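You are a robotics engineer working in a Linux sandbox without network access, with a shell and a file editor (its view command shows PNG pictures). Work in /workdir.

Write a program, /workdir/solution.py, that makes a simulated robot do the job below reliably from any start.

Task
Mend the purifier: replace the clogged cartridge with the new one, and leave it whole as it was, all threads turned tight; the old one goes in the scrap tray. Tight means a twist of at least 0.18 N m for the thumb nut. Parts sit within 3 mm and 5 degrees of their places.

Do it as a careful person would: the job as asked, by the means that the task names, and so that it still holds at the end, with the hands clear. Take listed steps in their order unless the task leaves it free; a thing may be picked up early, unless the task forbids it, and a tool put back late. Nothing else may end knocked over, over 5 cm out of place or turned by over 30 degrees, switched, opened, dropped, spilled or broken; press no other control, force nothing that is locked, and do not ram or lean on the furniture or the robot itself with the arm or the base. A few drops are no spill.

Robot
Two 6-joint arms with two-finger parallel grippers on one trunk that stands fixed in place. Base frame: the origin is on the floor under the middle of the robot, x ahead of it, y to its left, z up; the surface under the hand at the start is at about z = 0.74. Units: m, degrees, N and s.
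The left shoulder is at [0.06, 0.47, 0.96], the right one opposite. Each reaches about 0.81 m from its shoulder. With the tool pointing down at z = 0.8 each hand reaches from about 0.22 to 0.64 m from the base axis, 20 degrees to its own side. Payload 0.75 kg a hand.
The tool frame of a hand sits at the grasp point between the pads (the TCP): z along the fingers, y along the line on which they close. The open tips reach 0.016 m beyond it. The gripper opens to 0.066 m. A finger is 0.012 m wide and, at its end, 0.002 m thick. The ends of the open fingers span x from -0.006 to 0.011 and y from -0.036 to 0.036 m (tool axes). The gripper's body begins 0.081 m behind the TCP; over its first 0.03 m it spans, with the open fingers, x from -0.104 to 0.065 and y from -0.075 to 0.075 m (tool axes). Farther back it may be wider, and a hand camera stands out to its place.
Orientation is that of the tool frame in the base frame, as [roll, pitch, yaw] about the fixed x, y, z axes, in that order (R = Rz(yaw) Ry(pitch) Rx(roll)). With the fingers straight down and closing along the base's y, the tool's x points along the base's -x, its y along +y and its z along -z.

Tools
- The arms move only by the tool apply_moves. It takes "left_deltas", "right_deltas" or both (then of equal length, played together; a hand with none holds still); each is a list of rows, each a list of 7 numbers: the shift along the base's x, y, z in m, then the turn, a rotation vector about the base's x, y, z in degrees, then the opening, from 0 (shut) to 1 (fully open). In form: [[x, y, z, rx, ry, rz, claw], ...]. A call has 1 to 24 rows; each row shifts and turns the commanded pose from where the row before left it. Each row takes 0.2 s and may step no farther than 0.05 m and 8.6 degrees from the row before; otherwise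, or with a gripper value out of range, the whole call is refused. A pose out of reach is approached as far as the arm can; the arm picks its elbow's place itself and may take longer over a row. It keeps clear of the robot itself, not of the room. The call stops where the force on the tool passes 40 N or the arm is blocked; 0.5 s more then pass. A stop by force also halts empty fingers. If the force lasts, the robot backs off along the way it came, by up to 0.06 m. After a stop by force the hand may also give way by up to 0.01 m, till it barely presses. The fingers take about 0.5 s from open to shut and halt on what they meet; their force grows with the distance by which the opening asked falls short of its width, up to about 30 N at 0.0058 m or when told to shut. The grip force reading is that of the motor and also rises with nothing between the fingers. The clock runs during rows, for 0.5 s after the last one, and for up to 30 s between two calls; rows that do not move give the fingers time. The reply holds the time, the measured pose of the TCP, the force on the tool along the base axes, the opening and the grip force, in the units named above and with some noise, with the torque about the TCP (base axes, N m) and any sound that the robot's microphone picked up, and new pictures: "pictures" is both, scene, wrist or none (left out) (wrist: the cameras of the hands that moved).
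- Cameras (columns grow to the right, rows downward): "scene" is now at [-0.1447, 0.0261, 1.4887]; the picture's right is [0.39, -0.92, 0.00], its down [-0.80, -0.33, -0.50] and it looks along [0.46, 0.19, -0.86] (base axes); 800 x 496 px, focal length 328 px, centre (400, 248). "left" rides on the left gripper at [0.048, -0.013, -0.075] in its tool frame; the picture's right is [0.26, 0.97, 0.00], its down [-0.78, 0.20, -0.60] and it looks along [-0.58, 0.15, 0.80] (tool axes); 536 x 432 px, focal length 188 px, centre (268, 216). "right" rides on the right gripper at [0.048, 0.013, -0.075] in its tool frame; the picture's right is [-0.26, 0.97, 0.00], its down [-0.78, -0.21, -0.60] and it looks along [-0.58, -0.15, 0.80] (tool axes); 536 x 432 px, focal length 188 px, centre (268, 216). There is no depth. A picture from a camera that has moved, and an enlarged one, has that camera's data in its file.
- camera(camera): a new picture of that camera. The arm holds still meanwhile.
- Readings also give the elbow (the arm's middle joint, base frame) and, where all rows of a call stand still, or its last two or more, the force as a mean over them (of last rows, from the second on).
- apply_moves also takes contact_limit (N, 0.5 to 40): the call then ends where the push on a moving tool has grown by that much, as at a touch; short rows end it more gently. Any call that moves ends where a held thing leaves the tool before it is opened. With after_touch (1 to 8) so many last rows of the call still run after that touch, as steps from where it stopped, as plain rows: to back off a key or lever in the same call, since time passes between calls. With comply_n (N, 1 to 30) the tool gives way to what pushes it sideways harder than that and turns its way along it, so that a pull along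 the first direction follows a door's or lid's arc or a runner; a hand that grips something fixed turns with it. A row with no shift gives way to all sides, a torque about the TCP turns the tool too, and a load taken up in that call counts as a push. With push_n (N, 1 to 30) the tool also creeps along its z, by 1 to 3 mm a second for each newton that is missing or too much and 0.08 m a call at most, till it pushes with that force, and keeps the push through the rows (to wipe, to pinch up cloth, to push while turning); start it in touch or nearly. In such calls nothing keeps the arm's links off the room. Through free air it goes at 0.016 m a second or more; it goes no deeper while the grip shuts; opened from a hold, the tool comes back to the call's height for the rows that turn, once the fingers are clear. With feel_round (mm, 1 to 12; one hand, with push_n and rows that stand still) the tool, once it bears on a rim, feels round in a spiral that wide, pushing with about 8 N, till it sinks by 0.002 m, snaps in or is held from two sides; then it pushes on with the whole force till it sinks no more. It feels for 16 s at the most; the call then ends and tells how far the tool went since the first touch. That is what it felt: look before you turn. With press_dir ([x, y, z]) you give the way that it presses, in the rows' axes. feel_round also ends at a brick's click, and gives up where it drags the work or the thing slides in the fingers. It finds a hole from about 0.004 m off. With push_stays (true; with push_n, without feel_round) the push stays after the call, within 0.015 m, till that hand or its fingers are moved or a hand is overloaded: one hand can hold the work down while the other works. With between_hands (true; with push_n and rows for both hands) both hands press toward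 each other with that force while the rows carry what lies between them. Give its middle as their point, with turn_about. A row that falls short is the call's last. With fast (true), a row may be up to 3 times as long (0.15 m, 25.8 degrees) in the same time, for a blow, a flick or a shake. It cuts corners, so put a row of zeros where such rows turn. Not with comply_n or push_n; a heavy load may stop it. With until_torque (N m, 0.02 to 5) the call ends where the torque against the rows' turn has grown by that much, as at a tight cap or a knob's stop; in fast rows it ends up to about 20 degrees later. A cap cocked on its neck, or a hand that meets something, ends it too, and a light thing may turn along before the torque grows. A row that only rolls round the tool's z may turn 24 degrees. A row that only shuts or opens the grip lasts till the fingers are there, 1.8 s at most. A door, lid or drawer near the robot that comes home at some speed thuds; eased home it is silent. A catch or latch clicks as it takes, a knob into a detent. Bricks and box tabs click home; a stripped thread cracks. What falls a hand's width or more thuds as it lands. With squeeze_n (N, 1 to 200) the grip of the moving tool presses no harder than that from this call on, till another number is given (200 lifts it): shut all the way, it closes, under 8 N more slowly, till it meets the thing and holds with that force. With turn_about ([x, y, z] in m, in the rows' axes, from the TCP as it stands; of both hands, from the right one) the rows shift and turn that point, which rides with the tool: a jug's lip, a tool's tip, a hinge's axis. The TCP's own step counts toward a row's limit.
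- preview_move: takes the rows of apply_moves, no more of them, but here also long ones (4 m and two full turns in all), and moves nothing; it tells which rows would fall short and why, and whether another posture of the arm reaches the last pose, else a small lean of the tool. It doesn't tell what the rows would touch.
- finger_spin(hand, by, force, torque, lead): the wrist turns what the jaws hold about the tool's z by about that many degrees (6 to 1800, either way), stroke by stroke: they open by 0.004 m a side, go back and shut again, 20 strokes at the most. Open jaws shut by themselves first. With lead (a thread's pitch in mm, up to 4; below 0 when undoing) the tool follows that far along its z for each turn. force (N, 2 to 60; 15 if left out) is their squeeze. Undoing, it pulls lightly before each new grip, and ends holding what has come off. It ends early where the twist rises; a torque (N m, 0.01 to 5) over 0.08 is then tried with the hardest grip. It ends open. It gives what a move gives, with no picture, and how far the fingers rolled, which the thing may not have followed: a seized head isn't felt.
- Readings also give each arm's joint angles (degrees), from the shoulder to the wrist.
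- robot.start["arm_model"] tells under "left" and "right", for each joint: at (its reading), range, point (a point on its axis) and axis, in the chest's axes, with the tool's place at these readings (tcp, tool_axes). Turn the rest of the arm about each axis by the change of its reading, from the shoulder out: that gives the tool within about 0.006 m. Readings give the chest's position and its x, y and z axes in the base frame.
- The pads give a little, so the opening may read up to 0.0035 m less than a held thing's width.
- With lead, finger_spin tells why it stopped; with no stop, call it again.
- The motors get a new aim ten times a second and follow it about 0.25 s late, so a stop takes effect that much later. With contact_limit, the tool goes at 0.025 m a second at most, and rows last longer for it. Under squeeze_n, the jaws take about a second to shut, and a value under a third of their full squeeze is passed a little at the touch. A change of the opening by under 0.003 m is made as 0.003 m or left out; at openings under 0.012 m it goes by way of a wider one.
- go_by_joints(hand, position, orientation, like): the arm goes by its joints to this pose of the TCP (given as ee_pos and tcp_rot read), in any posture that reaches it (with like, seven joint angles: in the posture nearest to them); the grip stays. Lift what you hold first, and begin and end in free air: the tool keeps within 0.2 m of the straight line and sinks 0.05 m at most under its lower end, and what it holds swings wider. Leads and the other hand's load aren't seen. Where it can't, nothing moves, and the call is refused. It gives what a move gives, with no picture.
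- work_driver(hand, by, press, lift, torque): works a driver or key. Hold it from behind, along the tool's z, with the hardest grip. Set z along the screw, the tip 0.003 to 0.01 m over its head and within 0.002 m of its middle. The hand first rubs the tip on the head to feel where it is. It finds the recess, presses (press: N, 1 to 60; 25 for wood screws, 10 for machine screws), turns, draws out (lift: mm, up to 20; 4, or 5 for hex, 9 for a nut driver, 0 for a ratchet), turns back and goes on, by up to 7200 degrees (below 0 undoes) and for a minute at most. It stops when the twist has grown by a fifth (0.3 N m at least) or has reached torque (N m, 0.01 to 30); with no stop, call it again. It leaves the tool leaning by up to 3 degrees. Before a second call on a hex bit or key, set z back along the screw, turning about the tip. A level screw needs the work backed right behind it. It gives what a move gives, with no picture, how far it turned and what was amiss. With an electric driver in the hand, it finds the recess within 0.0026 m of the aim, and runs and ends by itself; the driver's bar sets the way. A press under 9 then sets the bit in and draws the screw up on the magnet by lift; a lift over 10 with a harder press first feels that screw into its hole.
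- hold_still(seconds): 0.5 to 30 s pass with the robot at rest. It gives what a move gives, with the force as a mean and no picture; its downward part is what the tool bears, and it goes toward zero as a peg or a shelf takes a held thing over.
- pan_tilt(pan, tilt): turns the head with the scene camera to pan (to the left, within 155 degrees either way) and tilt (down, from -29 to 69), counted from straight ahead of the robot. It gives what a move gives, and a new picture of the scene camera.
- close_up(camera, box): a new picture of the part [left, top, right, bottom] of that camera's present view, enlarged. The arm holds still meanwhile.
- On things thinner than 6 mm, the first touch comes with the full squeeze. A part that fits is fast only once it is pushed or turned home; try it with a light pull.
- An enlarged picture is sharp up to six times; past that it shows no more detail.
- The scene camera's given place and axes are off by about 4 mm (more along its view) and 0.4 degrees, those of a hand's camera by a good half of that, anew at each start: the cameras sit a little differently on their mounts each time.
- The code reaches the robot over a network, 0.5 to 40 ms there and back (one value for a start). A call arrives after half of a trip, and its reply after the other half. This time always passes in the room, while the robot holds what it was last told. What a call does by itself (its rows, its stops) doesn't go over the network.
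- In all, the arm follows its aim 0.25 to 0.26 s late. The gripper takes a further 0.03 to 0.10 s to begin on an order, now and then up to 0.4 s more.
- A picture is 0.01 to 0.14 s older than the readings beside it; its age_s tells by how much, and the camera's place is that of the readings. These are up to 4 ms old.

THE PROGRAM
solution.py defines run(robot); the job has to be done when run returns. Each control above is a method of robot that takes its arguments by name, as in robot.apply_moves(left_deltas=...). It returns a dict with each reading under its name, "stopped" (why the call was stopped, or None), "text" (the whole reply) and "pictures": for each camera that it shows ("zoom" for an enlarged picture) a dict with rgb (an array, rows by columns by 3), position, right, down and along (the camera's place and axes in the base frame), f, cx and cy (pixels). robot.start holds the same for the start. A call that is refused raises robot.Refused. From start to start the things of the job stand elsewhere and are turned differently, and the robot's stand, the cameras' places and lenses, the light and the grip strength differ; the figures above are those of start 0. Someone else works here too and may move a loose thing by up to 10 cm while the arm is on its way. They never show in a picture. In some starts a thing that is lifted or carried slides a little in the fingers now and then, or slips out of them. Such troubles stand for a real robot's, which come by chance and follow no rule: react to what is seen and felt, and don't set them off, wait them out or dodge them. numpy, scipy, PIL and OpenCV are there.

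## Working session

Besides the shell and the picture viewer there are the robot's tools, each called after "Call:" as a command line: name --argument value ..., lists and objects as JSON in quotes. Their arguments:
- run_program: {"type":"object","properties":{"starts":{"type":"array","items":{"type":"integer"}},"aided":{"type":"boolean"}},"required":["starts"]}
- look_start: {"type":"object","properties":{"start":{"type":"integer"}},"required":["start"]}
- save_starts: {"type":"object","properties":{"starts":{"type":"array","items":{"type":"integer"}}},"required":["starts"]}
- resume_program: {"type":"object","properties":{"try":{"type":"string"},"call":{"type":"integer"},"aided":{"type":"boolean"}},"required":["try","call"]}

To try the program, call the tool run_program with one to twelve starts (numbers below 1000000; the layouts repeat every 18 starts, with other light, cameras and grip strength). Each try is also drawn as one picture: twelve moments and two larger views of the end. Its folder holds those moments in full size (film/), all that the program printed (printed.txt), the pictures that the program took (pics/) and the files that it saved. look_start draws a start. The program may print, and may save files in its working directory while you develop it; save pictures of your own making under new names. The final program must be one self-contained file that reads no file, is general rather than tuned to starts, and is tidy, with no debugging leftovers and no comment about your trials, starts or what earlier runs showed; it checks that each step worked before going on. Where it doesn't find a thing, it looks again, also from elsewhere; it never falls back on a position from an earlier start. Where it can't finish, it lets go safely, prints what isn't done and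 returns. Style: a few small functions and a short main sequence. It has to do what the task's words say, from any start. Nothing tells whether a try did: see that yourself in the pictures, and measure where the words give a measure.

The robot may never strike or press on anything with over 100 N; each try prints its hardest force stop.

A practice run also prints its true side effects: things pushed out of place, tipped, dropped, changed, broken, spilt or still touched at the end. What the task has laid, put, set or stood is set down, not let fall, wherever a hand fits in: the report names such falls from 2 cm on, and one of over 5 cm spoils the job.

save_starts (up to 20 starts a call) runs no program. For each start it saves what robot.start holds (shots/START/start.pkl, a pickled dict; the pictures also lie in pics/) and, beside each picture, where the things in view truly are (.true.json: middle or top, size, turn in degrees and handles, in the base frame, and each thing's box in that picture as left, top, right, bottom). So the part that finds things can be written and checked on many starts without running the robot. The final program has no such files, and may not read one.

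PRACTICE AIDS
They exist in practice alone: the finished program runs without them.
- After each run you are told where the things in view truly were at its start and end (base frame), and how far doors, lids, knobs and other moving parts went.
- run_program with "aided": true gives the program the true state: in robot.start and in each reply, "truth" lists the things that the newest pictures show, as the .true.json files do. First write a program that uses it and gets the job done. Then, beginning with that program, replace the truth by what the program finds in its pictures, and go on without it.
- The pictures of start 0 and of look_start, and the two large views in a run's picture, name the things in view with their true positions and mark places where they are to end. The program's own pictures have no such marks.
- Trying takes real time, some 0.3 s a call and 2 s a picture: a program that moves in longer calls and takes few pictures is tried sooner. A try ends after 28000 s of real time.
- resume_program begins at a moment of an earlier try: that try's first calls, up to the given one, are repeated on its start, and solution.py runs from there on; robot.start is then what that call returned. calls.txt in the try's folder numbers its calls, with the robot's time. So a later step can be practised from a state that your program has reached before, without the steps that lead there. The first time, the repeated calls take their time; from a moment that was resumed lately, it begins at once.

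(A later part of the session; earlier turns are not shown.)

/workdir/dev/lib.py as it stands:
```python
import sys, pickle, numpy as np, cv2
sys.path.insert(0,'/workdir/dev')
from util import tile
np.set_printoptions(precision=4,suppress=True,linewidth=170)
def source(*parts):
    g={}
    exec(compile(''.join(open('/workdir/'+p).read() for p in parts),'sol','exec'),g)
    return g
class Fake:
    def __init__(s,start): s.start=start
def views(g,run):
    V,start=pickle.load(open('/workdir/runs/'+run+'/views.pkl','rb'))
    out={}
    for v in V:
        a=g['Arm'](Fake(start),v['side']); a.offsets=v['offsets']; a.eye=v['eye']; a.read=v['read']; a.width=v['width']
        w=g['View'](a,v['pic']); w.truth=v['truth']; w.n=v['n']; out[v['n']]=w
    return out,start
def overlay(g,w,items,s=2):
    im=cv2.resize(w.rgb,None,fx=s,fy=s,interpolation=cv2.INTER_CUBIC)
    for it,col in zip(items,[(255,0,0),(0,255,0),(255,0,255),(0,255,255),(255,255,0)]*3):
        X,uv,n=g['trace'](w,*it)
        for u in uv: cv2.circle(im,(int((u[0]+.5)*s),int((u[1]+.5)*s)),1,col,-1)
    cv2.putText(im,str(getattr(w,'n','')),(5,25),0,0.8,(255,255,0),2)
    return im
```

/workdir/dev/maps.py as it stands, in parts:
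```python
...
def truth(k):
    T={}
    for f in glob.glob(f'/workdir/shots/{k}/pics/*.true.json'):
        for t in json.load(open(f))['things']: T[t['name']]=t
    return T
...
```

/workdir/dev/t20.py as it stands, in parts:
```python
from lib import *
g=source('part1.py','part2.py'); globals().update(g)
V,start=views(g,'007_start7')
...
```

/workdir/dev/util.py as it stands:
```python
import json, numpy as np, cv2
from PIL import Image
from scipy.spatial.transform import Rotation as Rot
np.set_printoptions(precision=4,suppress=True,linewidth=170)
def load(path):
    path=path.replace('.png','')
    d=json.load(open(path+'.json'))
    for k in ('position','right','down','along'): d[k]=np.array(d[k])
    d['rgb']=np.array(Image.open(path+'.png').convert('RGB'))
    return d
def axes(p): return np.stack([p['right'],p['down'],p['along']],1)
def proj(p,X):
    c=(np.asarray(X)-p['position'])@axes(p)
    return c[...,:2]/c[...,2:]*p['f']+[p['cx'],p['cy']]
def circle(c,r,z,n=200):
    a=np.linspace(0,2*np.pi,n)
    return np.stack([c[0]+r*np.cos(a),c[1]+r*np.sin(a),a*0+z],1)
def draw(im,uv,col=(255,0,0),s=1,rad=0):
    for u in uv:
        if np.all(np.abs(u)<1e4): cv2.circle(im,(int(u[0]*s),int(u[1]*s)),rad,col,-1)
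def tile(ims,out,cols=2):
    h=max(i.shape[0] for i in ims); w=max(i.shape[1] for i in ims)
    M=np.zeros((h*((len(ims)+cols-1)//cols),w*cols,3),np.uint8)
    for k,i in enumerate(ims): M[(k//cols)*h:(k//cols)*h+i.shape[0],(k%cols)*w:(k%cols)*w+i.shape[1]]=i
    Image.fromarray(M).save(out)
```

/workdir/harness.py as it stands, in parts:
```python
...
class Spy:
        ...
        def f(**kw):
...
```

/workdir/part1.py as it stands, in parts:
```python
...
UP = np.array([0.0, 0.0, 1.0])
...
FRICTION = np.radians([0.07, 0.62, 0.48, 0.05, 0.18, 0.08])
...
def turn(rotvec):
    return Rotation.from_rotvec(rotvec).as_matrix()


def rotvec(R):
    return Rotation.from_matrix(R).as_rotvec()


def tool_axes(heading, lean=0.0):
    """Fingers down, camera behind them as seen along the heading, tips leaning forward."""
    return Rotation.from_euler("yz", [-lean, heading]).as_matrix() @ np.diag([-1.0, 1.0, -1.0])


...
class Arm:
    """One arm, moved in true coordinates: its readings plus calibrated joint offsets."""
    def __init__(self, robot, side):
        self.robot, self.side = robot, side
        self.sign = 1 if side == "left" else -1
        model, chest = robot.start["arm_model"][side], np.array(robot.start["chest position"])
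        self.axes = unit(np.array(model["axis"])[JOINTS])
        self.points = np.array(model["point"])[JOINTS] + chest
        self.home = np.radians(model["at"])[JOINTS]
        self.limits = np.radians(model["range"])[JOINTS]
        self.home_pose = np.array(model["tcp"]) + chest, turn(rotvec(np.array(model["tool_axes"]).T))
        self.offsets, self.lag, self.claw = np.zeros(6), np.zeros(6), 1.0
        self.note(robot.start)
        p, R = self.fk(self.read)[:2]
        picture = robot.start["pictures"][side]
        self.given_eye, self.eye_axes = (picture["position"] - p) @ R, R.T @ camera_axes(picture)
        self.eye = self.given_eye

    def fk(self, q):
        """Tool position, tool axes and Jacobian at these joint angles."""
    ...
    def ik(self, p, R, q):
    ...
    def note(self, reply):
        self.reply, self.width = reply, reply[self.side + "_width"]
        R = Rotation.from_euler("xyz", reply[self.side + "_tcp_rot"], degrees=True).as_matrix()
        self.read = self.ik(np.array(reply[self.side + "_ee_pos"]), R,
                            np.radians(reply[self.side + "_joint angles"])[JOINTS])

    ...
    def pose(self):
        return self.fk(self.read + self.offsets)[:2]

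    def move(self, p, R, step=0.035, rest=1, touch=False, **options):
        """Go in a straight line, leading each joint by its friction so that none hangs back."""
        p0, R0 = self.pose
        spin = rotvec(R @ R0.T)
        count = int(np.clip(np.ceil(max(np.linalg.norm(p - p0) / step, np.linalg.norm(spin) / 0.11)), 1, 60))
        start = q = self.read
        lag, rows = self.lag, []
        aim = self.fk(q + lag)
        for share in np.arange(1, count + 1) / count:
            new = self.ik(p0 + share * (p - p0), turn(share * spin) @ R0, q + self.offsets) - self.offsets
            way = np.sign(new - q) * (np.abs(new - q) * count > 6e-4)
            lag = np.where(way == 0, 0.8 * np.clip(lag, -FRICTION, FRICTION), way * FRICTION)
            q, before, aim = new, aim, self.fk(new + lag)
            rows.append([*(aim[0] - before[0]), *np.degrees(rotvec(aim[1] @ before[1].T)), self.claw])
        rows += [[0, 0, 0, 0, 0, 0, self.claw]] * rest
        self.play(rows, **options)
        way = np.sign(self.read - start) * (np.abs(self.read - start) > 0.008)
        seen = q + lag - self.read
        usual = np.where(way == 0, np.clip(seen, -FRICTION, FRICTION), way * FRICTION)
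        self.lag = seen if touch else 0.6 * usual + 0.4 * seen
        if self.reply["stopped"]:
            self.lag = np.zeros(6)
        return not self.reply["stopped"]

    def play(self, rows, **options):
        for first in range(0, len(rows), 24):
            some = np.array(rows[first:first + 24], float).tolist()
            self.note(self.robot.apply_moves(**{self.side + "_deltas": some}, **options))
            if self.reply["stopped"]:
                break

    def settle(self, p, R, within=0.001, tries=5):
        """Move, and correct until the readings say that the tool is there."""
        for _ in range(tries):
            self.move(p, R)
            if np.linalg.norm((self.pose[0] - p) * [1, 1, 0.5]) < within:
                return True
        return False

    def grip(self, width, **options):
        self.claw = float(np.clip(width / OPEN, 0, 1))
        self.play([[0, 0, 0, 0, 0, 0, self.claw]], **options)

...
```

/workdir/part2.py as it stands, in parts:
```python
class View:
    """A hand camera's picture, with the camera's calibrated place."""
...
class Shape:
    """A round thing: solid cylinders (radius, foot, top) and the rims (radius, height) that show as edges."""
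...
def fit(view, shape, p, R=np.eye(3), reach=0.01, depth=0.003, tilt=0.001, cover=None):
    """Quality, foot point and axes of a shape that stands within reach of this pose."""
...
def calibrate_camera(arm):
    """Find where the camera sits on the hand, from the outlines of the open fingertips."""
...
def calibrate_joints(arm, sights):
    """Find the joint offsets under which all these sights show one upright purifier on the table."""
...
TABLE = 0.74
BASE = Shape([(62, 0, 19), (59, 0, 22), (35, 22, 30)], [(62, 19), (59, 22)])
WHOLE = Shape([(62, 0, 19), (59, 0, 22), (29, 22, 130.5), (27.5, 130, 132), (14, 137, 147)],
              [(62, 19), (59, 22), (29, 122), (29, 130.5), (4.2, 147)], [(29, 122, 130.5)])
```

View /workdir/pics/a.png

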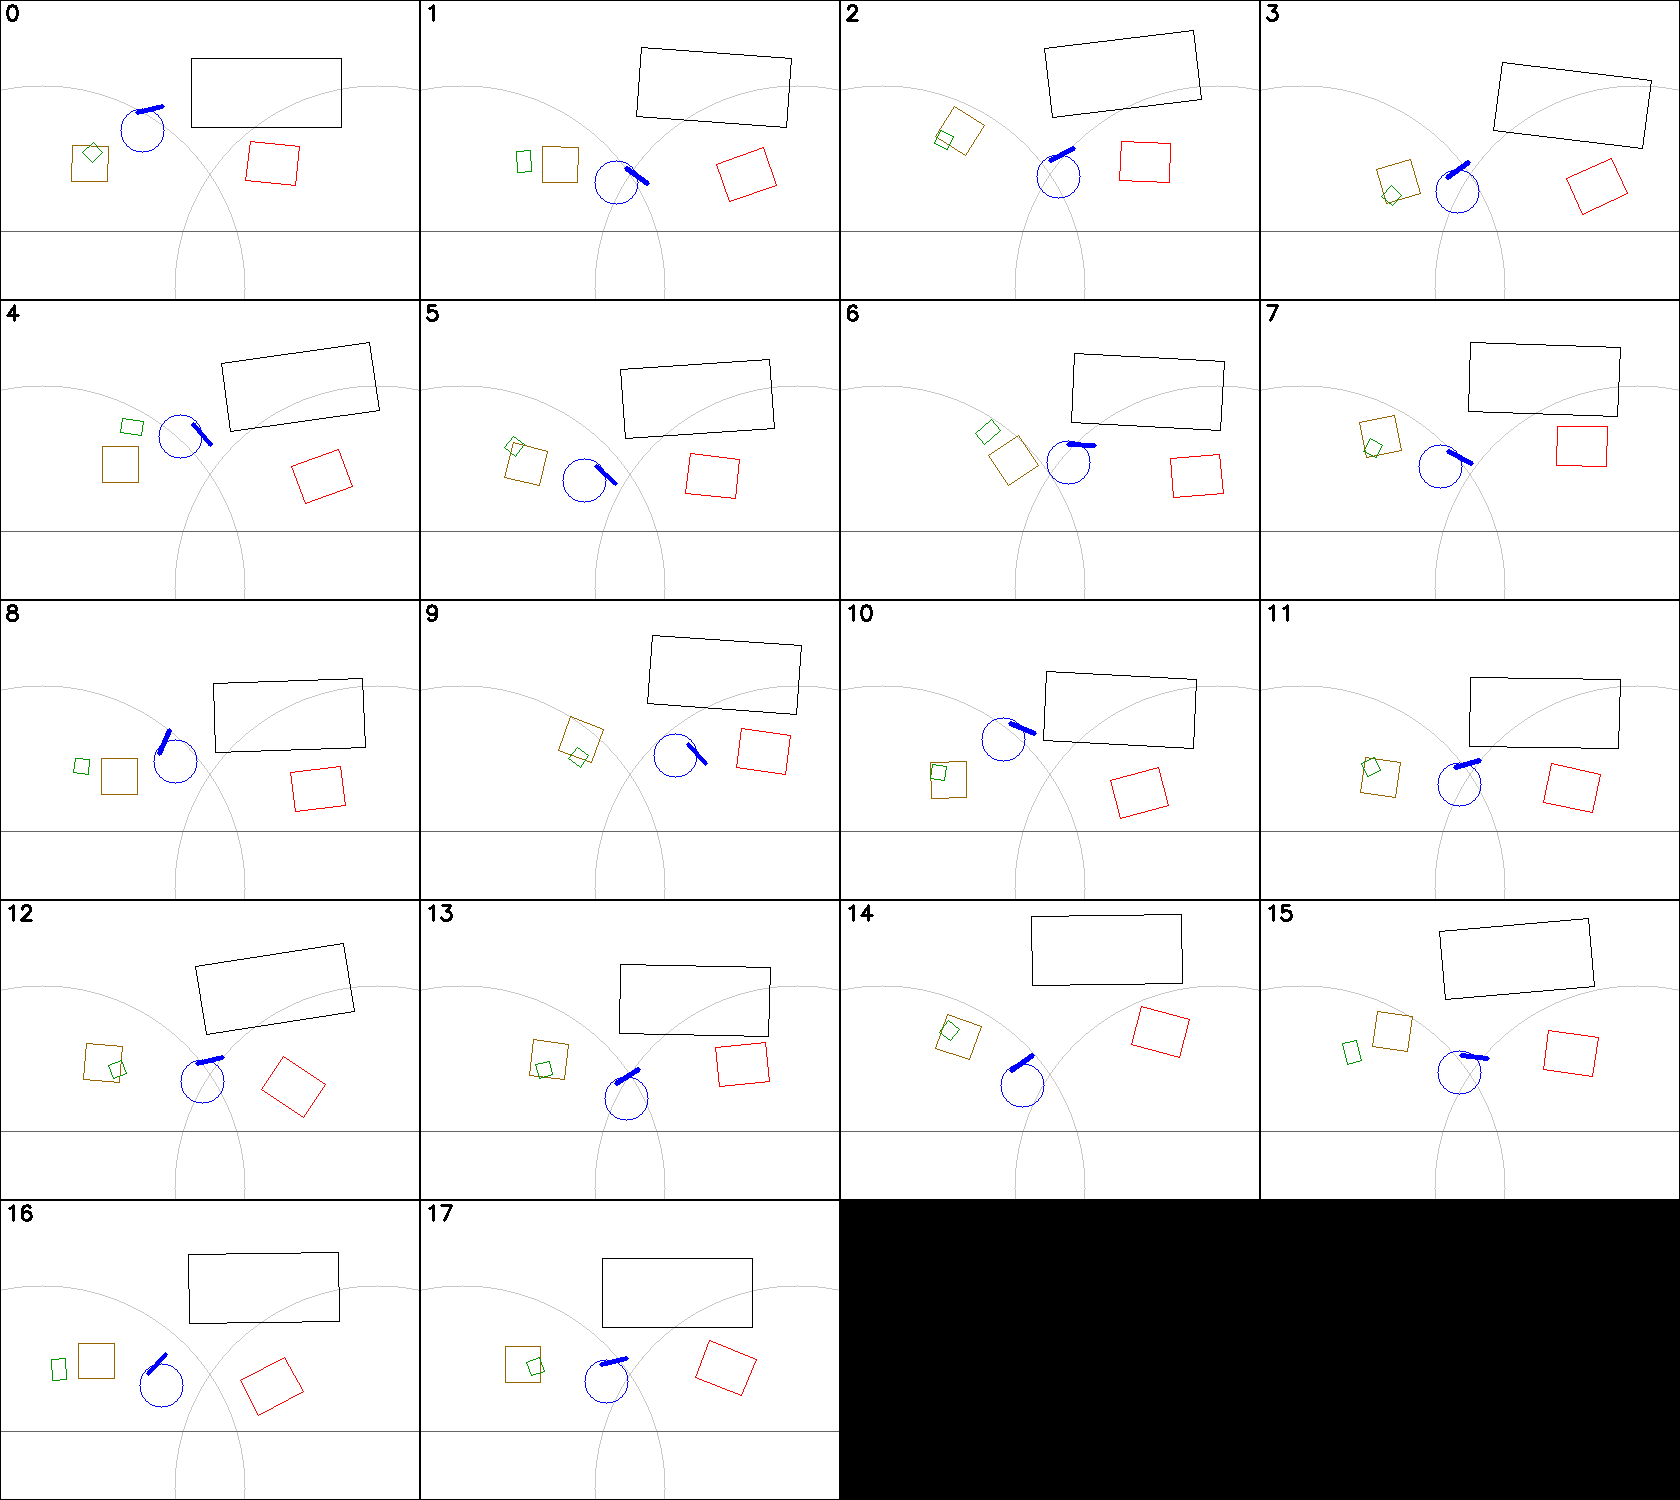

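```bash
cd /workdir; cat > dev/t21.py <<'E'
from lib import *
from maps import truth
def ortho(pic,z=.74,S=500):
    x=np.arange(.9,0.0,-1/S); y=np.arange(.9,-.9,-1/S)
    X=np.stack([*np.meshgrid(x,y,indexing='ij'),np.full((len(x),len(y)),z)],-1)
    A=np.stack([pic['right'],pic['down'],pic['along']],1); c=(X-pic['position'])@A
    uv=(c[...,:2]/np.maximum(c[...,2:],1e-3)*pic['f']+[pic['cx'],pic['cy']]).astype(np.float32)
    return cv2.remap(pic['rgb'],uv[...,0],uv[...,1],cv2.INTER_LINEAR)
ims=[]
for k in (0,2,6,9,13,14,3,4):
    s=pickle.load(open(f'/workdir/shots/{k}/start.pkl','rb'))
    im=ortho(s['pictures']['scene'])
    for x in np.arange(.1,.9,.1): cv2.line(im,(0,int((.9-x)*500)),(900,int((.9-x)*500)),(0,255,0) if abs(x-.2)>.01 else (255,0,0),1)
    for y in np.arange(-.8,.9,.2): cv2.line(im,(int((.9-y)*500),0),(int((.9-y)*500),450),(0,255,0),1)
    cv2.putText(im,str(k),(5,20),0,.7,(255,255,0),2)
    ims.append(im)
tile(ims,'/workdir/pics/a.png',2)
E
cd dev; python3 t21.py
```

```text
(no output)
```

View /workdir/pics/a.png

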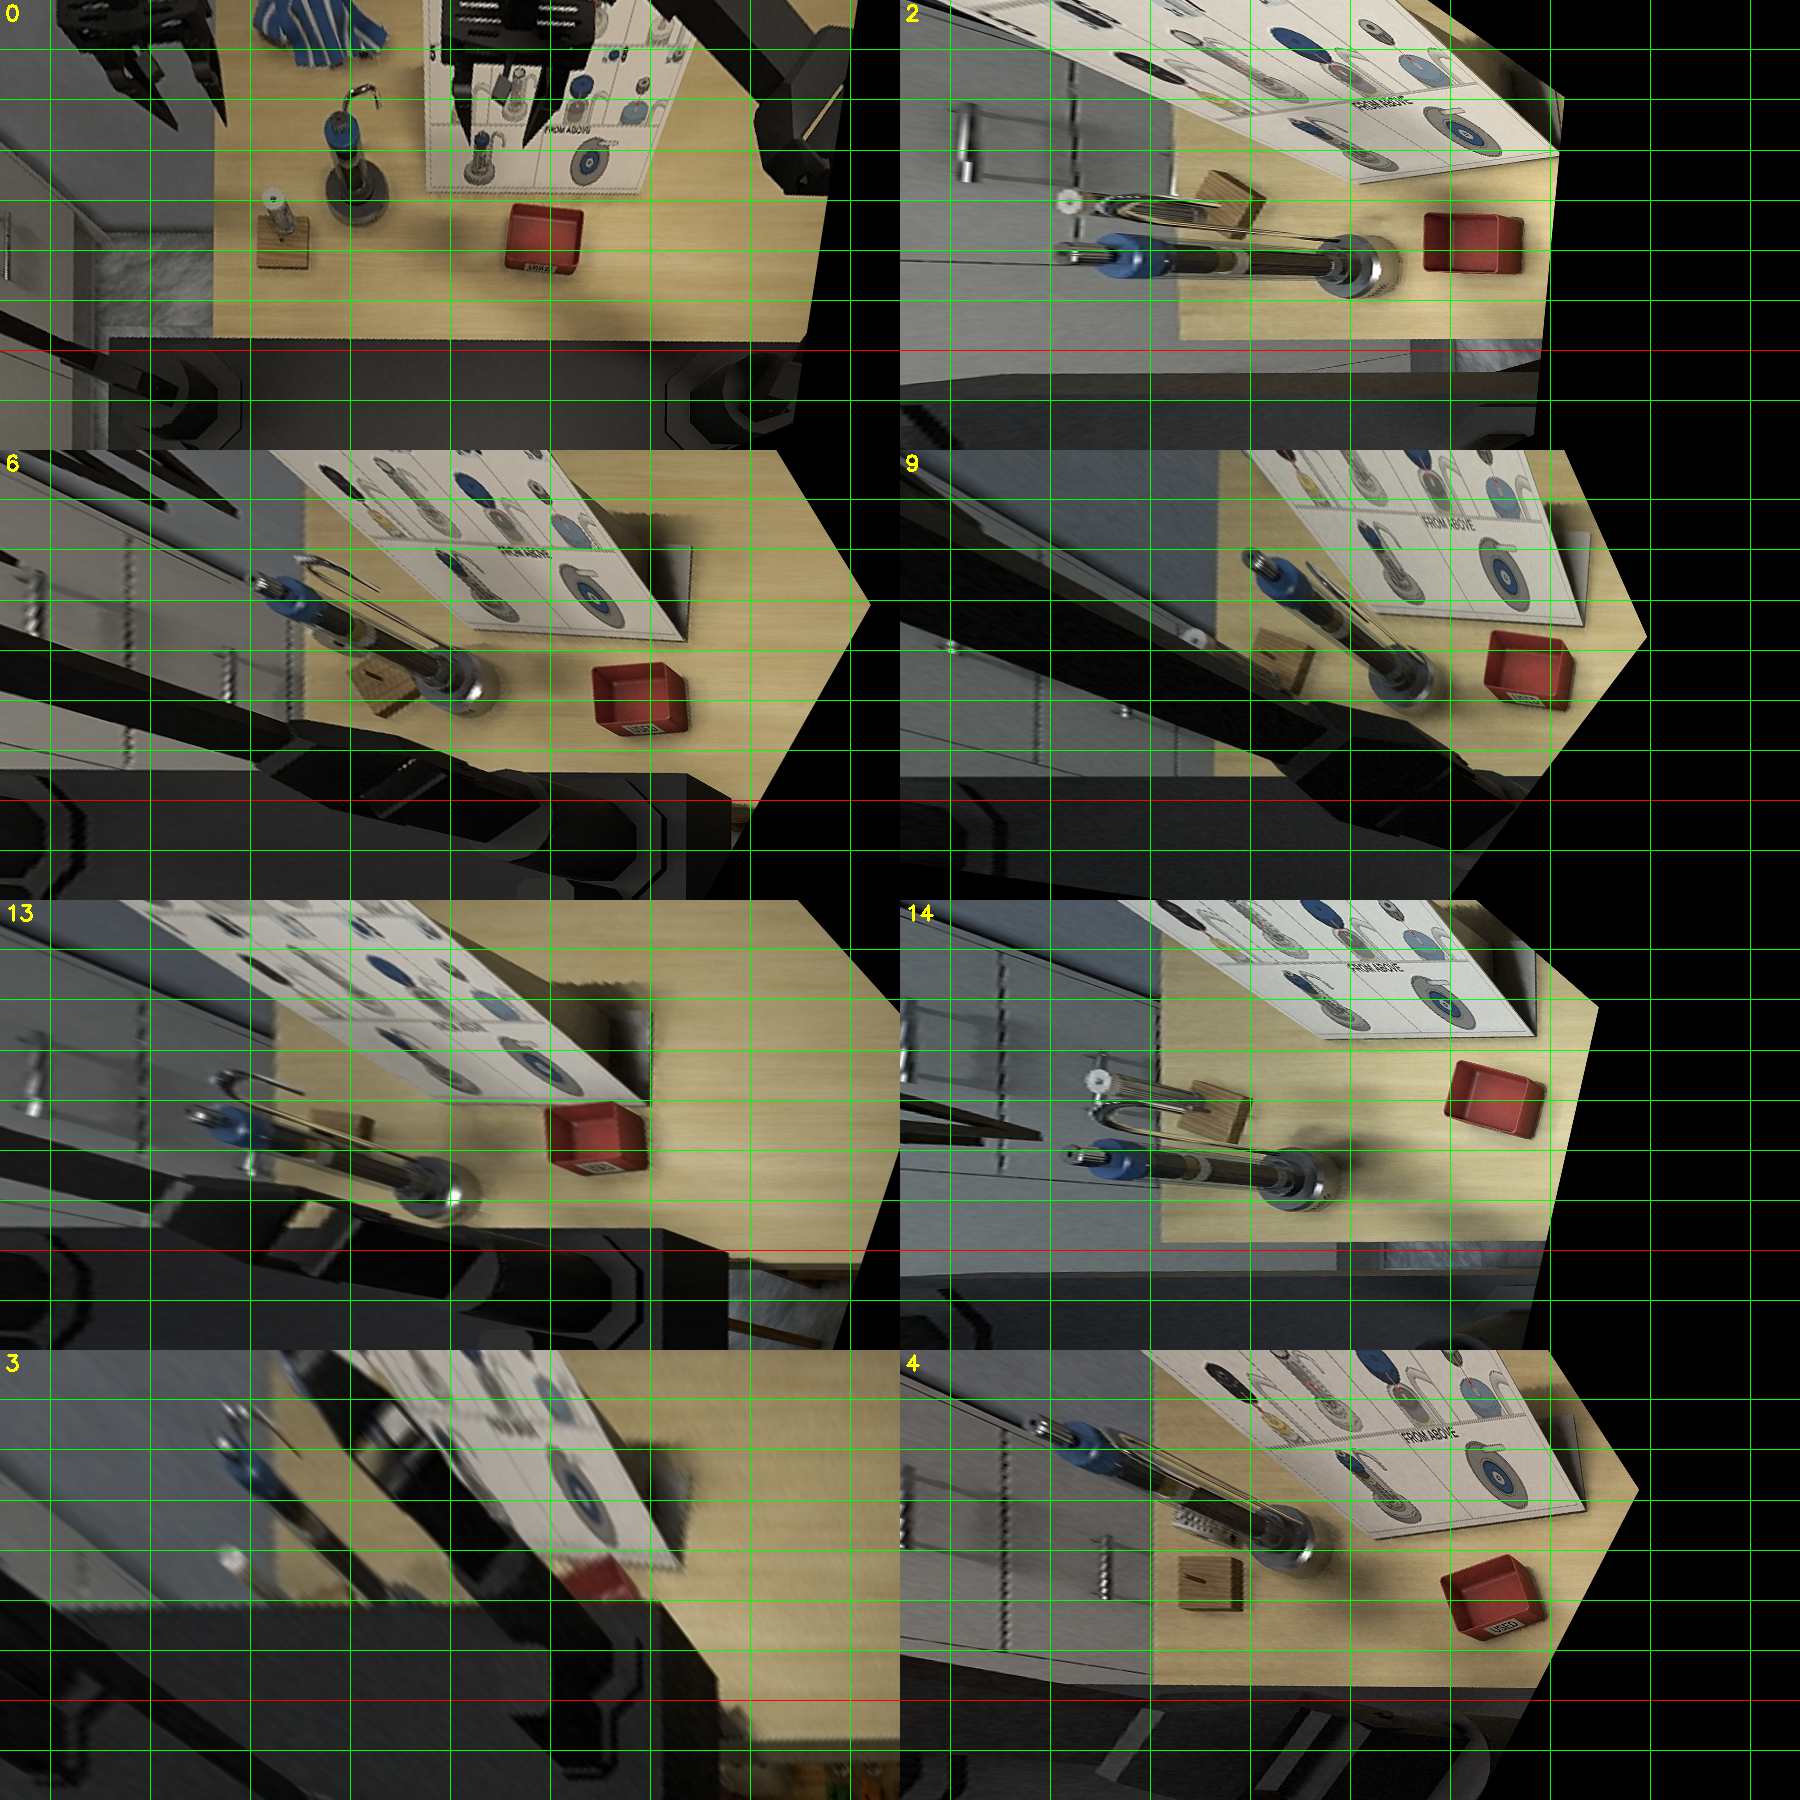

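```bash
cd /workdir
python3 - <<'E'
s=open('part1.py').read()
a=s.index("    def move(self, p, R"); b=s.index("    def play(self")
s=s[:a]+'''    def solve(self, p, R):
        """Joint angles for this pose, with the wrist unflipped and its roll in range."""
        out = p - 0.2 * R[:, 2] - self.points[1]
        q = np.array([-np.arctan2(out[1], out[0]), 0.3, 1.4, 0.0, 1.4, 0.0])
        for _ in range(2):
            axes = self.fk(q)[1]
            q[5] -= np.arctan2(R[:, 0] @ axes[:, 1], R[:, 0] @ axes[:, 0])
            q = self.ik(p, R, q)
        q[5] = (q[5] + np.pi) % (2 * np.pi) - np.pi
        return q

    def move(self, p, R, step=0.035, rest=1, touch=False, **options):
        """Go in a straight line, leading each joint by its friction so that none hangs back."""
        start = q = self.read
        p0, swing = self.pose[0], self.solve(p, R) - self.offsets - start
        axes = [self.fk(start + self.offsets + share * swing)[1] for share in np.linspace(0, 1, 9)]
        turned = 8 * max(np.linalg.norm(rotvec(a @ b.T)) for a, b in zip(axes, axes[1:]))
        count = int(np.ceil(max(np.linalg.norm(p - p0) / step, turned / 0.11, 1)))
        lag, rows, aim = self.aim - q, [], self.fk(self.aim)
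        for share in np.arange(1, count + 1) / count:
            axes = self.fk(start + self.offsets + share * swing)[1]
            new = self.ik(p0 + share * (p - p0), axes, q + self.offsets) - self.offsets
            way = np.sign(new - q) * (np.abs(new - q) * count > 6e-4)
            lag = np.where(way == 0, 0.8 * np.clip(lag, -FRICTION, FRICTION), way * FRICTION)
            q, before, aim = new, aim, self.fk(new + lag)
            row = np.r_[aim[0] - before[0], np.degrees(rotvec(aim[1] @ before[1].T))]
            parts = int(max(np.linalg.norm(row[:3]) / 0.049, np.linalg.norm(row[3:]) / 8.5)) + 1
            rows += [[*row / parts, self.claw]] * parts
        self.aim = q + lag
        self.play(rows + [[0, 0, 0, 0, 0, 0, self.claw]] * rest, **options)
        if not (touch or self.reply["stopped"]):
            way, seen = np.sign(self.read - start) * (np.abs(self.read - start) > 0.008), self.aim - self.read
            usual = np.where(way == 0, np.clip(seen, -FRICTION, FRICTION), way * FRICTION)
            self.aim = self.read + 0.6 * usual + 0.4 * seen
        return not self.reply["stopped"]

    def roll(self, degrees, step=23.0, **options):
        """Turn the last joint alone, anticlockwise as seen from behind the hand."""
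        count = int(abs(degrees) / step) + 1
        row = [0, 0, 0, *(-self.fk(self.aim)[1][:, 2] * degrees / count), self.claw]
        self.aim = self.aim + np.radians([0, 0, 0, 0, 0, degrees])
        self.play([row] * count, **options)
        return not self.reply["stopped"]

'''+s[b:]
s=s.replace('''            if self.reply["stopped"]:
                break
''','''            if self.reply["stopped"]:
                self.aim = self.read
                break
''')
s=s.replace("self.offsets, self.lag, self.claw = np.zeros(6), np.zeros(6), 1.0\n        self.note(robot.start)\n","self.offsets, self.claw = np.zeros(6), 1.0\n        self.note(robot.start)\n        self.aim = self.read\n")
open('part1.py','w').write(s)
E
cat > dev/t22.py <<'E'
from lib import *
import time
g=source('part1.py','part2.py'); globals().update(g)
s=pickle.load(open('/workdir/shots/4/start.pkl','rb'))
for side in('left','right'):
    a=Arm(Fake(s),side); print(np.degrees(a.read))
    t=time.time()
    for h,l in((0,0),(-1,0),(2,0),(-2.5,.2),(-.7,.7)):
        p=np.array([.4,.15*a.sign,.85]); R=tool_axes(h,l); q=a.solve(p,R); f=a.fk(q); print(h,l,np.degrees(q),np.linalg.norm(f[0]-p),np.linalg.norm(rotvec(R@f[1].T)))
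    print(time.time()-t)
    for roll in(0,90,-90,180):
      for x in(.3,.36):
        p=np.array([x,.02*a.sign,1.03]); R=tool_axes(-np.pi/2*a.sign,np.pi/2)@turn(UP*np.radians(roll)); q=a.solve(p,R); f=a.fk(q); print('h',roll,x,np.degrees(q),np.linalg.norm(f[0]-p),np.linalg.norm(rotvec(R@f[1].T)))
E
cd dev; python3 t22.py
```

```text
[50.5839  9.6691 71.4293 -0.0285 99.7839 50.3269]
0 0 [43.2901 30.0594 87.8107  0.0331 62.158  43.225 ] 3.4079506945718548e-15 9.754709279372892e-16
-1 0 [ 43.2964  30.0473  87.832   -0.0138  62.158  -14.0425] 3.349581687916012e-15 7.644201412898597e-16
2 0 [ 43.2741  30.0457  87.835    0.0208  62.0737 157.8063] 3.150471799809365e-15 9.535419759627031e-16
-2.5 0.2 [  38.5729   31.838    85.5157   12.0944   66.0467 -109.9713] 2.5103073074894707e-15 7.361105104200848e-16
-0.7 0.7 [ 44.4992  16.6898 122.6544 -76.7438   2.9076  80.0416] 1.0275249549920622e-09 4.832452306704957e-10
0.00787973403930664
h 0 0.3 [  46.2585   13.8611  119.785   125.7751   58.452  -144.105 ] 1.166837281397021e-13 2.900183034377433e-14
h 0 0.36 [  39.8877   20.1844  109.3829  118.0007   60.3467 -137.1623] 2.033631653751997e-15 5.74776491890047e-16
h 90 0.3 [ 46.2523  13.8824 119.7822 125.8505  58.4787 125.8428] 3.104307450295075e-14 6.379255760065765e-15
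h 90 0.36 [ 39.8828  20.2045 109.3782 118.0762  60.362  132.7885] 2.4826069275238433e-13 6.591356294847004e-14
h -90 0.3 [ 46.2444  13.8657 119.7639 125.7392  58.5121 -54.0748] 2.924763967422841e-14 5.448967955964371e-15
h -90 0.36 [ 39.8765  20.1913 109.3582 117.9771  60.4084 -47.137 ] 2.470858404365299e-13 6.598393065312273e-14
h 180 0.3 [ 46.2382  13.887  119.7611 125.8145  58.5388  35.8731] 1.2199060293123152e-13 3.02016018512225e-14
h 180 0.36 [ 39.8716  20.2114 109.3535 118.0525  60.4237  42.8139] 1.4782002081811147e-15 4.3317968324245195e-16
[53.3219 22.8272 63.3663  0.0287 94.831  52.9803]
0 0 [43.2472 30.0276 87.8718  0.0276 62.131  43.1907] 1.8268588302738476e-14 4.788241273543491e-15
-1 0 [ 43.2374  30.0071  87.9079   0.0449  62.0722 100.4686] 5.5689195279226995e-15 1.3976795818422714e-15
2 0 [ 43.2744  30.0064  87.9092  -0.0601  62.0936 -71.3326] 8.942054942166614e-13 2.364556364398999e-13
-2.5 0.2 [  42.7447   37.4053   75.4515    1.2      78.4912 -174.4144] 9.587553649348849e-14 2.3277229694501327e-14
-0.7 0.7 [ 59.0379  35.122   89.0363 -42.6158  69.8108 119.4484] 4.6050305933371355e-14 1.2189414342978287e-14
0.010516166687011719
h 0 0.3 [  46.1885   13.8138  119.8509  125.7068   58.4863 -144.0772] 1.4077278335457457e-15 5.224904100645437e-16
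h 0 0.36 [  39.8217   20.1439  109.442   117.9425   60.3836 -137.1419] 9.389390124525711e-16 7.478425423286072e-16
h 90 0.3 [ 46.1664  13.8466 119.8264 125.6756  58.5706 -54.0667] 6.451083887511962e-14 1.5372042588334902e-14
h 90 0.36 [ 39.8042  20.1774 109.4115 117.9247  60.4644 -47.1355] 2.0715387620434652e-15 1.300015375360611e-15
h -90 0.3 [ 46.2011  13.8288 119.8761 125.8166  58.5146 125.8377] 6.93914280624104e-14 1.495150459090223e-14
h -90 0.36 [ 39.8316  20.1546 109.4701 118.0479  60.3992 132.7763] 1.5499421773710048e-15 8.691536009544214e-16
h 180 0.3 [ 46.1789  13.8615 119.8516 125.7853  58.5989  35.8483] 1.3265860408379056e-15 3.124244179419428e-16
h 180 0.36 [ 39.8141  20.1881 109.4396 118.0299  60.4799  42.7829] 1.1822671839314448e-15 8.398176098746902e-16
```

```bash
cd /workdir; python3 - <<'E'
s=open('part1.py').read()
s=s.replace('''        q = np.array([-np.arctan2(out[1], out[0]), 0.3, 1.4, 0.0, 1.4, 0.0])
        for _ in range(2):
            axes = self.fk(q)[1]
            q[5] -= np.arctan2(R[:, 0] @ axes[:, 1], R[:, 0] @ axes[:, 0])
            q = self.ik(p, R, q)
''','''        q = np.array([-self.sign * np.arctan2(out[1], out[0]), 0.3, 1.4, 0.0, 1.4, 0.0])
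        axes = self.fk(q)[1]
        if R[2, 2] > -0.5:
            q[3] = 1.6
            axes = self.fk(q)[1]
        q[5] = -self.sign * np.arctan2(R[:, 0] @ axes[:, 1], R[:, 0] @ axes[:, 0])
        q = self.ik(p, R, q)
''')
s=s.replace("self.aim = self.aim + np.radians([0, 0, 0, 0, 0, degrees])","self.aim = self.aim + np.radians([0, 0, 0, 0, 0, self.sign * degrees])")
open('part1.py','w').write(s)
E
cd dev; python3 t22.py; cd ..
cat > harness.py <<'E'
import pickle, json, time, os, traceback
np.set_printoptions(precision=4,suppress=True,linewidth=170)
OUT=open('out.txt','w')
def say(*a):
    print(*a,file=OUT); OUT.flush()
class Spy:
    def __init__(s,robot,tape=None):
        s.r=robot; s.Refused=robot.Refused; s.n=0; s.old=tape or []; s.start=s.old[0][2] if tape else robot.start
        s.truth=s.start.get('truth'); s.tape=[('start',{},s.start)]; s.cpu=time.process_time()
    def __getattr__(s,name):
        def f(**kw):
            cpu=time.process_time()-s.cpu; s.n+=1
            if s.n<len(s.old):
                assert s.old[s.n][0]==name,(s.n,name,s.old[s.n][0]); r=s.old[s.n][2]
            else: r=getattr(s.r,name)(**kw)
            s.tape.append((name,kw,r)); s.cpu=time.process_time()
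            if r.get('truth'): s.truth=r['truth']
            side=kw.get('hand') or ('left' if 'left_deltas' in kw else 'right' if 'right_deltas' in kw else None)
            slow=f'cpu={cpu:.1f}' if cpu>.8 else ''
            if side:
                extra=r['text'].split('clock:')[0].strip()
                opts={k:v for k,v in kw.items() if 'deltas' not in k and k!='hand'}
                say(f"   #{s.n} {name if name!='apply_moves' else ''} t={r['clock']} {side[0]} p={r[side+'_ee_pos']} F={r[side+'_wrist_force']} Mz={r[side+'_moment'][2]} j7={r[side+'_joint angles'][6]} w={r[side+'_width']} g={r[side+'_grasp_force']}",opts or '',(r['stopped'] or '').split(' (the readings')[0],extra if extra not in('done','') else '',[(k,v) for k,v in r.items() if k!='text' and isinstance(v,(str,list)) and not k.startswith(('left','right','chest','stopped','truth','head'))] or '',slow)
            else: say(f"   #{s.n} {name}",slow)
            return r
        return f
VIEWS=[]
_init=View.__init__
def _view(s,arm,pic):
    _init(s,arm,pic); s.n=arm.robot.n
    VIEWS.append(dict(n=s.n,side=arm.side,pic=pic,width=arm.width,offsets=arm.offsets.copy(),eye=arm.eye.copy(),read=s.read,truth=arm.robot.truth))
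View.__init__=_view
def dump(robot):
    pickle.dump((VIEWS,robot.start,robot.tape),open('views.pkl','wb'))
E
sed -i 's/V,start=pickle.load(open(\(.*\),.rb.))$/V,start=pickle.load(open(\1,"rb"))[:2]/' dev/lib.py; grep -n pickle.load dev/lib.py
cat > tail.py <<'E'
NUT=Shape([(8.5,0,5),(13.5,5,15)],[(13.7,15),(4.2,15)],[(13.7,5,15)])
HOUSING=Shape([(29,0,108.5),(27.5,108,110)],[(29,100),(29,108.5),(5,110),(29,0)],[(29,0,108.5)])
BLOCK=Shape([(20,0,22)],[(20,22),(20,0),(5,22)],[(20,0,22)])
RING=Shape([(17,0,8)],[(17,8),(17,0),(5,8)])
CART=Shape([(20,0,60)],[(20,60),(20,0),(5,60)],[(20,0,60)])
def run(robot):
    print('workdir visible',os.path.exists('/workdir/runs'),os.getcwd())
    robot=Spy(robot)
    try: go(robot)
    except Exception: say(traceback.format_exc()); print('ERR')
    finally: dump(robot)
def go(robot):
    T={t['name']:t for t in robot.start['truth']}
    c=np.array(T['thumb nut']['centre']); c[2]=TABLE
    a=Arm(robot,'left'); b=Arm(robot,'right')
    b.move(np.array([.27,-.3,1.05]),tool_axes(0))
    H=np.radians(T['thumb nut']['yaw']+70); u=np.array([np.cos(H),np.sin(H),0]); v=np.cross(UP,u); R=tool_axes(H)
    a.move(c-u*.1+UP*.24,R); say('cam',calibrate_camera(a),a.eye,a.given_eye)
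    S=[]
    for du,dv,dz in((-.04,.02,.23),(-.04,-.04,.21),(-.0,0,.18)):
        a.move(c+u*du+v*dv+UP*dz,R,rest=2); w=a.look([c,c+UP*.15]); q,p,Q=fit(w,WHOLE,c,reach=.025,depth=.02,tilt=.1); say(q,p,Q[:,2]); S.append((w,p,Q))
    c=calibrate_joints(a,S); say(c,np.degrees(a.offsets))
    if T['new cartridge']['tilt']==90: return hand(a,b,T)
    look=lambda z=2: a.look([c,c+UP*.15],z)
    tr=lambda n:[(t['centre'],t['yaw'],t['tilt']) for t in robot.truth if t['name']==n]
    Rz=lambda: (lambda q:turn(UP*np.arctan2(-q[1,0],-q[0,0]))@tool_axes(0))(a.pose[1])
    a.grip(.040); turns=0
    for k in range(14):
        a.roll(-160-np.degrees(a.read[5])); z=.151+min(turns*.00125,.010)
        a.settle(c+UP*z,Rz(),.001,3); say('at',a.pose[0]-c,a.pose[1][:,2])
        if k%2==0: look(); say(tr('thumb nut'))
        a.grip(0)
        if k==0:
            for i in range(4): a.roll(10,step=4)
        a.roll(160-np.degrees(a.read[5])); turns+=320/360; say('turns',turns,a.pose[0]-c,a.pose[1][:,2])
        if turns>6:
            p=a.pose[0]; a.move(p+UP*.007,Rz(),step=.004,touch=True); rise=a.pose[0][2]-p[2]; say('pull',rise); look(); say(tr('thumb nut'))
            if rise>.004: break
            a.move(p,Rz(),touch=True)
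        a.grip(.040)
    a.move(a.pose[0]+UP*.03,Rz(),step=.008); look(3); a.move(a.pose[0],R)
    spots=[np.array([x,y,TABLE]) for x,y in((.28,.19),(.29,.33),(.36,.24),(.39,.36))]; Rs=tool_axes(-.6)
    def held(shape,hold):
        p,Rt=a.pose; f=p-UP*hold; w=a.look(p,3); q,f,Q=fit(w,shape,f,reach=.004,tilt=.02); say('held',q,f-p,Q[:,2]); return f-p,Q
    def park(s,shape,hold,wide):
        held(shape,hold)
        a.move(np.r_[s[:2],a.pose[0][2]],Rs); a.settle(s+UP*(hold+.015),Rs,.002,2)
        a.move(s+UP*(hold-.003),Rs,step=.005,touch=True); say('down',a.pose[0]-s); a.grip(wide); say('open',a.pose[0]-s)
        a.move(s+UP*(hold+.05),Rs,step=.01); a.look(s+UP*hold/2,3); a.move(s+UP*.2,Rs)
    park(spots[0],NUT,.019,.045)
    def take(z,wide,lift):
        a.grip(wide); a.move(c+UP*.19-u*.02,R); look(); a.settle(c+UP*(z+.04),R); a.move(c+UP*z,R,step=.006); say('at',a.pose[0]-c); look(); a.grip(0)
        for h in np.linspace(0,lift,3)[1:]: a.move(c+UP*(z+h),R,step=.008); say('up',a.pose[0]-c)
        look(); say(tr('purifier base'))
    take(.124,.066,.132); park(spots[1],HOUSING,.102,.066)
    take(.118,.054,.06); park(spots[2],BLOCK,.020,.054)
    take(.108,.05,.065); park(spots[2]+UP*.022,RING,.018,.05)
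    take(.085,.054,.125); park(spots[3],CART,.055,.054)
    a.move(c+UP*.19-u*.02,R); look(); look(3)
    def fetch(s,shape,hold,wide):
        a.grip(wide); a.move(s+UP*.2,Rs); a.move(s+UP*(hold+.04),Rs); w=a.look(s+UP*hold/2,3); q,p,Q=fit(w,shape,s,reach=.006); say('found',q,p-s)
        a.settle(p+UP*(hold+.02),Rs); a.move(p+UP*hold,Rs,step=.006); say('at',a.pose[0]-p); a.grip(0); a.move(s+UP*(hold+.16),Rs)
    def thread(shape,hold,seat,wide,entry=0):
        top=.142-entry
        a.move(c+UP*(.142+hold+.015),R); d,Q=held(shape,hold)
        w=look(); q,p,Q=fit(w,BASE,c,reach=.004); say('base',q,p-c)
        d[2]=-hold
        a.settle(c+UP*(.142+.005)-d,R,.0007); say('over',a.pose[0]+d-c)
        if entry: a.move(c+UP*(top+.005)-d,R,step=.008); a.settle(c+UP*(top+.005)-d,R,.0007); say('over',a.pose[0]+d-c)
        a.move(c+UP*(top-.008)-d,R,step=.004,touch=True); say('in',a.pose[0]+d-c,top-.008); look()
        if (a.pose[0]+d-c)[2]>top-.004:
            a.play([[0]*7]*3,push_n=6,feel_round=4); a.aim=a.read; say('felt',a.pose[0]+d-c)
        if seat<top-.008:
            a.move(c+UP*(seat-.003)-d,R,step=.006,touch=True,contact_limit=15); say('seat',a.pose[0]+d-c,seat)
        if wide:
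            a.grip(wide); a.move(c+UP*.19,R,step=.01); look(); say(robot.truth and [(t['name'],t['centre'],t.get('tilt')) for t in robot.truth])
    fetch(spots[3],CART,.055,.054); thread(CART,.055,.030,.054)
    fetch(spots[2]+UP*.022,RING,.018,.05); thread(RING,.018,.090,.05)
    fetch(spots[2],BLOCK,.020,.054); thread(BLOCK,.020,.098,.054)
    fetch(spots[1],HOUSING,.102,.066); thread(HOUSING,.102,.022,.066,.094)
    fetch(spots[0],NUT,.019,.045)
    a.move(c+UP*.18,R); d,Q=held(NUT,.019); a.roll(160-np.degrees(a.read[5])); d,Q=held(NUT,.019); d[2]=-.019
    a.settle(c+UP*.147-d,Rz(),.0006); a.move(c+UP*.137-d,Rz(),step=.003,touch=True); say('on',a.pose[0]+d-c); look(); say(tr('thumb nut'))
    turns=0
    for k in range(12):
        if turns<6.5: a.roll(-160-np.degrees(a.read[5]),until_torque=.15)
        else:
            for i in range(10):
                a.roll(-32,step=6,until_torque=.25)
                if abs(a.reply['left_moment'][2])>.22 or a.reply['stopped']: break
        turns+=320/360; say('turns',turns,a.pose[0]-c); look(); say(tr('thumb nut'),tr('purifier base'))
        if abs(a.reply['left_moment'][2])>.22 or a.reply['stopped']: break
        a.grip(.04); a.roll(160-np.degrees(a.read[5])); a.settle(c+UP*(.161-min(turns*.00125,.010)),Rz(),.001,3); a.grip(0)
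    for i in range(3): a.play([[0]*7]*3)
    a.grip(.05); a.move(c+UP*.22,Rz())
def hand(a,b,T):
    say('cam',calibrate_camera(b),b.eye,b.given_eye)
    t=T['new cartridge']; m=np.array(t['centre']); h=np.radians(t['yaw']-180); ax=np.array([np.cos(h),np.sin(h),0]); R=tool_axes(h)
    Q=turn(np.cross(UP,ax)*np.pi/2)
    a.move(np.r_[m[:2],.95],R); a.look(m); a.move(m+UP*.06,R); w=a.look(m); q,p,Q=fit(w,CART,m-ax*.03,Q,reach=.02,tilt=.05); say('lying',q,p+Q[:,2]*.03,Q[:,2],m)
    m=p+Q[:,2]*.03; g=m+ax*.016; g[2]=TABLE+.022
    a.grip(.056); a.settle(g+UP*.03,R); a.move(g,R,step=.006); a.grip(0); a.move(g+UP*.2,R); a.look(a.pose[0],2)
    M=np.array([.31,0,1.02]); Y=np.array([0,1.,0])
    a.move(M+Y*.016,tool_axes(np.pi/2)); a.settle(M+Y*.016,tool_axes(np.pi/2))
    def side(arm,roll): return tool_axes(-np.pi/2*arm.sign,np.pi/2)@turn(UP*np.radians(roll*arm.sign))
    def receive(r,gv,roll):
        s=r.sign; Rr=side(r,roll); r.grip(.06); r.move(M+Y*s*.14,Rr); r.look(M,1.5); r.move(M+Y*s*.075,Rr); w=r.look(M,2)
        q,p,Q=fit(w,CART,M-Y*s*.03,turn(np.cross(UP,Y*s)*np.pi/2),reach=.02,depth=.02,tilt=.1); top=p+Q[:,2]*.06; say('offer',q,top,Q[:,2])
        r.settle(top+Y*s*.025,Rr); w=r.look(M,2.5); q,p,Q=fit(w,CART,p,Q,reach=.005,depth=.02,tilt=.1); top=p+Q[:,2]*.06; say('offer',q,top,Q[:,2])
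        r.move(top-Y*s*.005,Rr,step=.006); say('at',r.pose[0]-top); r.look(M,2); r.grip(0); gv.grip(.06)
        p,Rg=gv.pose; gv.move(p-Rg[:,2]*.06,Rg,step=.01); r.look(r.pose[0],2)
    receive(b,a,180)
    a.move(np.array([.31,.2,1.05]),tool_axes(0)); b.settle(M-Y*.025,side(b,180))
    receive(a,b,-90)
    b.move(np.array([.3,-.25,1.05]),tool_axes(0)); a.move(np.r_[m[:2],.98],tool_axes(-.5)); a.look(a.pose[0],2.5)
    s=np.r_[m[:2],TABLE]; a.move(s+UP*.07,tool_axes(-.5)); a.move(s+UP*.051,tool_axes(-.5),step=.005,touch=True); a.grip(.06); a.move(s+UP*.12,tool_axes(-.5),step=.01); a.look(s,2.5)
E
cat part1.py part2.py harness.py tail.py > solution.py; python3 -c "import solution"; python3 - <<'E'
import sys; sys.path.insert(0,'/workdir/dev')
from maps import truth
for k in (7,1): print(k,{n:(t.get('centre'),t['yaw']) for n,t in truth(k).items() if n in('thumb nut','new cartridge','parts board')})
E
```

```text
[50.5839  9.6691 71.4293 -0.0285 99.7839 50.3269]
0 0 [43.2901 30.0594 87.8107  0.0331 62.158  43.225 ] 3.648990348511545e-12 9.469073519811522e-13
-1 0 [ 43.2964  30.0473  87.832   -0.0138  62.158  -14.0425] 3.641592430739159e-12 9.449830261919265e-13
2 0 [ 43.2741  30.0457  87.835    0.0208  62.0737 157.8063] 3.7228971890024365e-12 9.661054142796052e-13
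-2.5 0.2 [  38.5729   31.838    85.5157   12.0944   66.0467 -109.9713] 2.5216670042798175e-12 6.501223054311787e-13
-0.7 0.7 [ 44.4992  16.6898 122.6544 -76.7438   2.9076  80.0416] 5.469874563307899e-09 2.572505337431858e-09
0.0071713924407958984
h 0 0.3 [  46.2585   13.8611  119.785   125.7751   58.452  -144.105 ] 2.453778996474643e-10 7.260056522443984e-11
h 0 0.36 [  39.8877   20.1844  109.3829  118.0007   60.3467 -137.1623] 4.265584907354661e-12 8.45518537242392e-13
h 90 0.3 [ 46.2523  13.8824 119.7822 125.8505  58.4787 125.8428] 2.4286276960381907e-10 7.192234194605479e-11
h 90 0.36 [ 39.8828  20.2045 109.3782 118.0762  60.362  132.7885] 4.157664146520502e-12 8.743303354122044e-13
h -90 0.3 [ 46.2444  13.8657 119.7639 125.7392  58.5121 -54.0748] 2.383341045325384e-10 7.312638855832434e-11
h -90 0.36 [ 39.8765  20.1913 109.3582 117.9771  60.4084 -47.137 ] 4.0233857993654716e-12 8.62704068013194e-13
h 180 0.3 [ 46.2382  13.887  119.7611 125.8145  58.5388  35.8731] 2.431332274634871e-10 7.255765960191607e-11
h 180 0.36 [ 39.8716  20.2114 109.3535 118.0525  60.4237  42.8139] 4.270283908573663e-12 8.508397070822812e-13
[53.3219 22.8272 63.3663  0.0287 94.831  52.9803]
0 0 [43.2472 30.0276 87.8718  0.0276 62.131  43.1907] 3.65617469561134e-12 9.48868976935676e-13
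-1 0 [ 43.2374  30.0071  87.9079   0.0449  62.0722 100.4686] 3.701073772987179e-12 9.608073968160202e-13
2 0 [ 43.2744  30.0064  87.9092  -0.0601  62.0936 -71.3326] 3.680127657292746e-12 9.551435562287027e-13
-2.5 0.2 [  42.7447   37.4053   75.4515    1.2      78.4912 -174.4144] 5.155758006471063e-12 1.25218983433429e-12
-0.7 0.7 [ 59.0379  35.122   89.0363 -42.6158  69.8108 119.4484] 1.3339623424686577e-11 3.3613182810578054e-12
0.005554676055908203
h 0 0.3 [  46.1885   13.8138  119.8509  125.7068   58.4863 -144.0772] 2.4636391960794105e-10 7.32914134525675e-11
h 0 0.36 [  39.8217   20.1439  109.442   117.9425   60.3836 -137.1419] 4.2636579843487105e-12 8.372267777389894e-13
h 90 0.3 [ 46.1664  13.8466 119.8264 125.6756  58.5706 -54.0667] 2.3958118715872956e-10 7.391604051906834e-11
h 90 0.36 [ 39.8042  20.1774 109.4115 117.9247  60.4644 -47.1355] 4.039558017121228e-12 8.601108941548426e-13
h -90 0.3 [ 46.2011  13.8288 119.8761 125.8166  58.5146 125.8377] 2.465747427369657e-10 7.234123753158877e-11
h -90 0.36 [ 39.8316  20.1546 109.4701 118.0479  60.3992 132.7763] 4.2231743657763034e-12 8.727000096889136e-13
h 180 0.3 [ 46.1789  13.8615 119.8516 125.7853  58.5989  35.8483] 2.472074572861008e-10 7.308408796275806e-11
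h 180 0.36 [ 39.8141  20.1881 109.4396 118.0299  60.4799  42.7829] 4.364948966156414e-12 8.513303958472863e-13
12:    V,start=pickle.load(open('/workdir/runs/'+run+'/views.pkl',"rb"))[:2]
7 {'new cartridge': ([0.453, 0.271, 0.78], 61.0), 'thumb nut': ([0.401, 0.084, 0.879], -118.0), 'parts board': ([0.485, 0.251, 0.752], -79.0)}
1 {'new cartridge': ([0.416, 0.297, 0.759], 4.0), 'thumb nut': ([0.356, 0.039, 0.879], -126.0), 'parts board': ([0.407, 0.195, 0.752], -91.0)}
```

```bash
cd /workdir; sed -i 's/((.28,.19),(.29,.33),(.36,.24),(.39,.36))\]; Rs=tool_axes(-.6)/((.27,.2),(.28,.31),(.37,.21),(.38,.315))]; Rs=tool_axes(.3)/' tail.py; cat part1.py part2.py harness.py tail.py > solution.py
```

```text
(no output)
```

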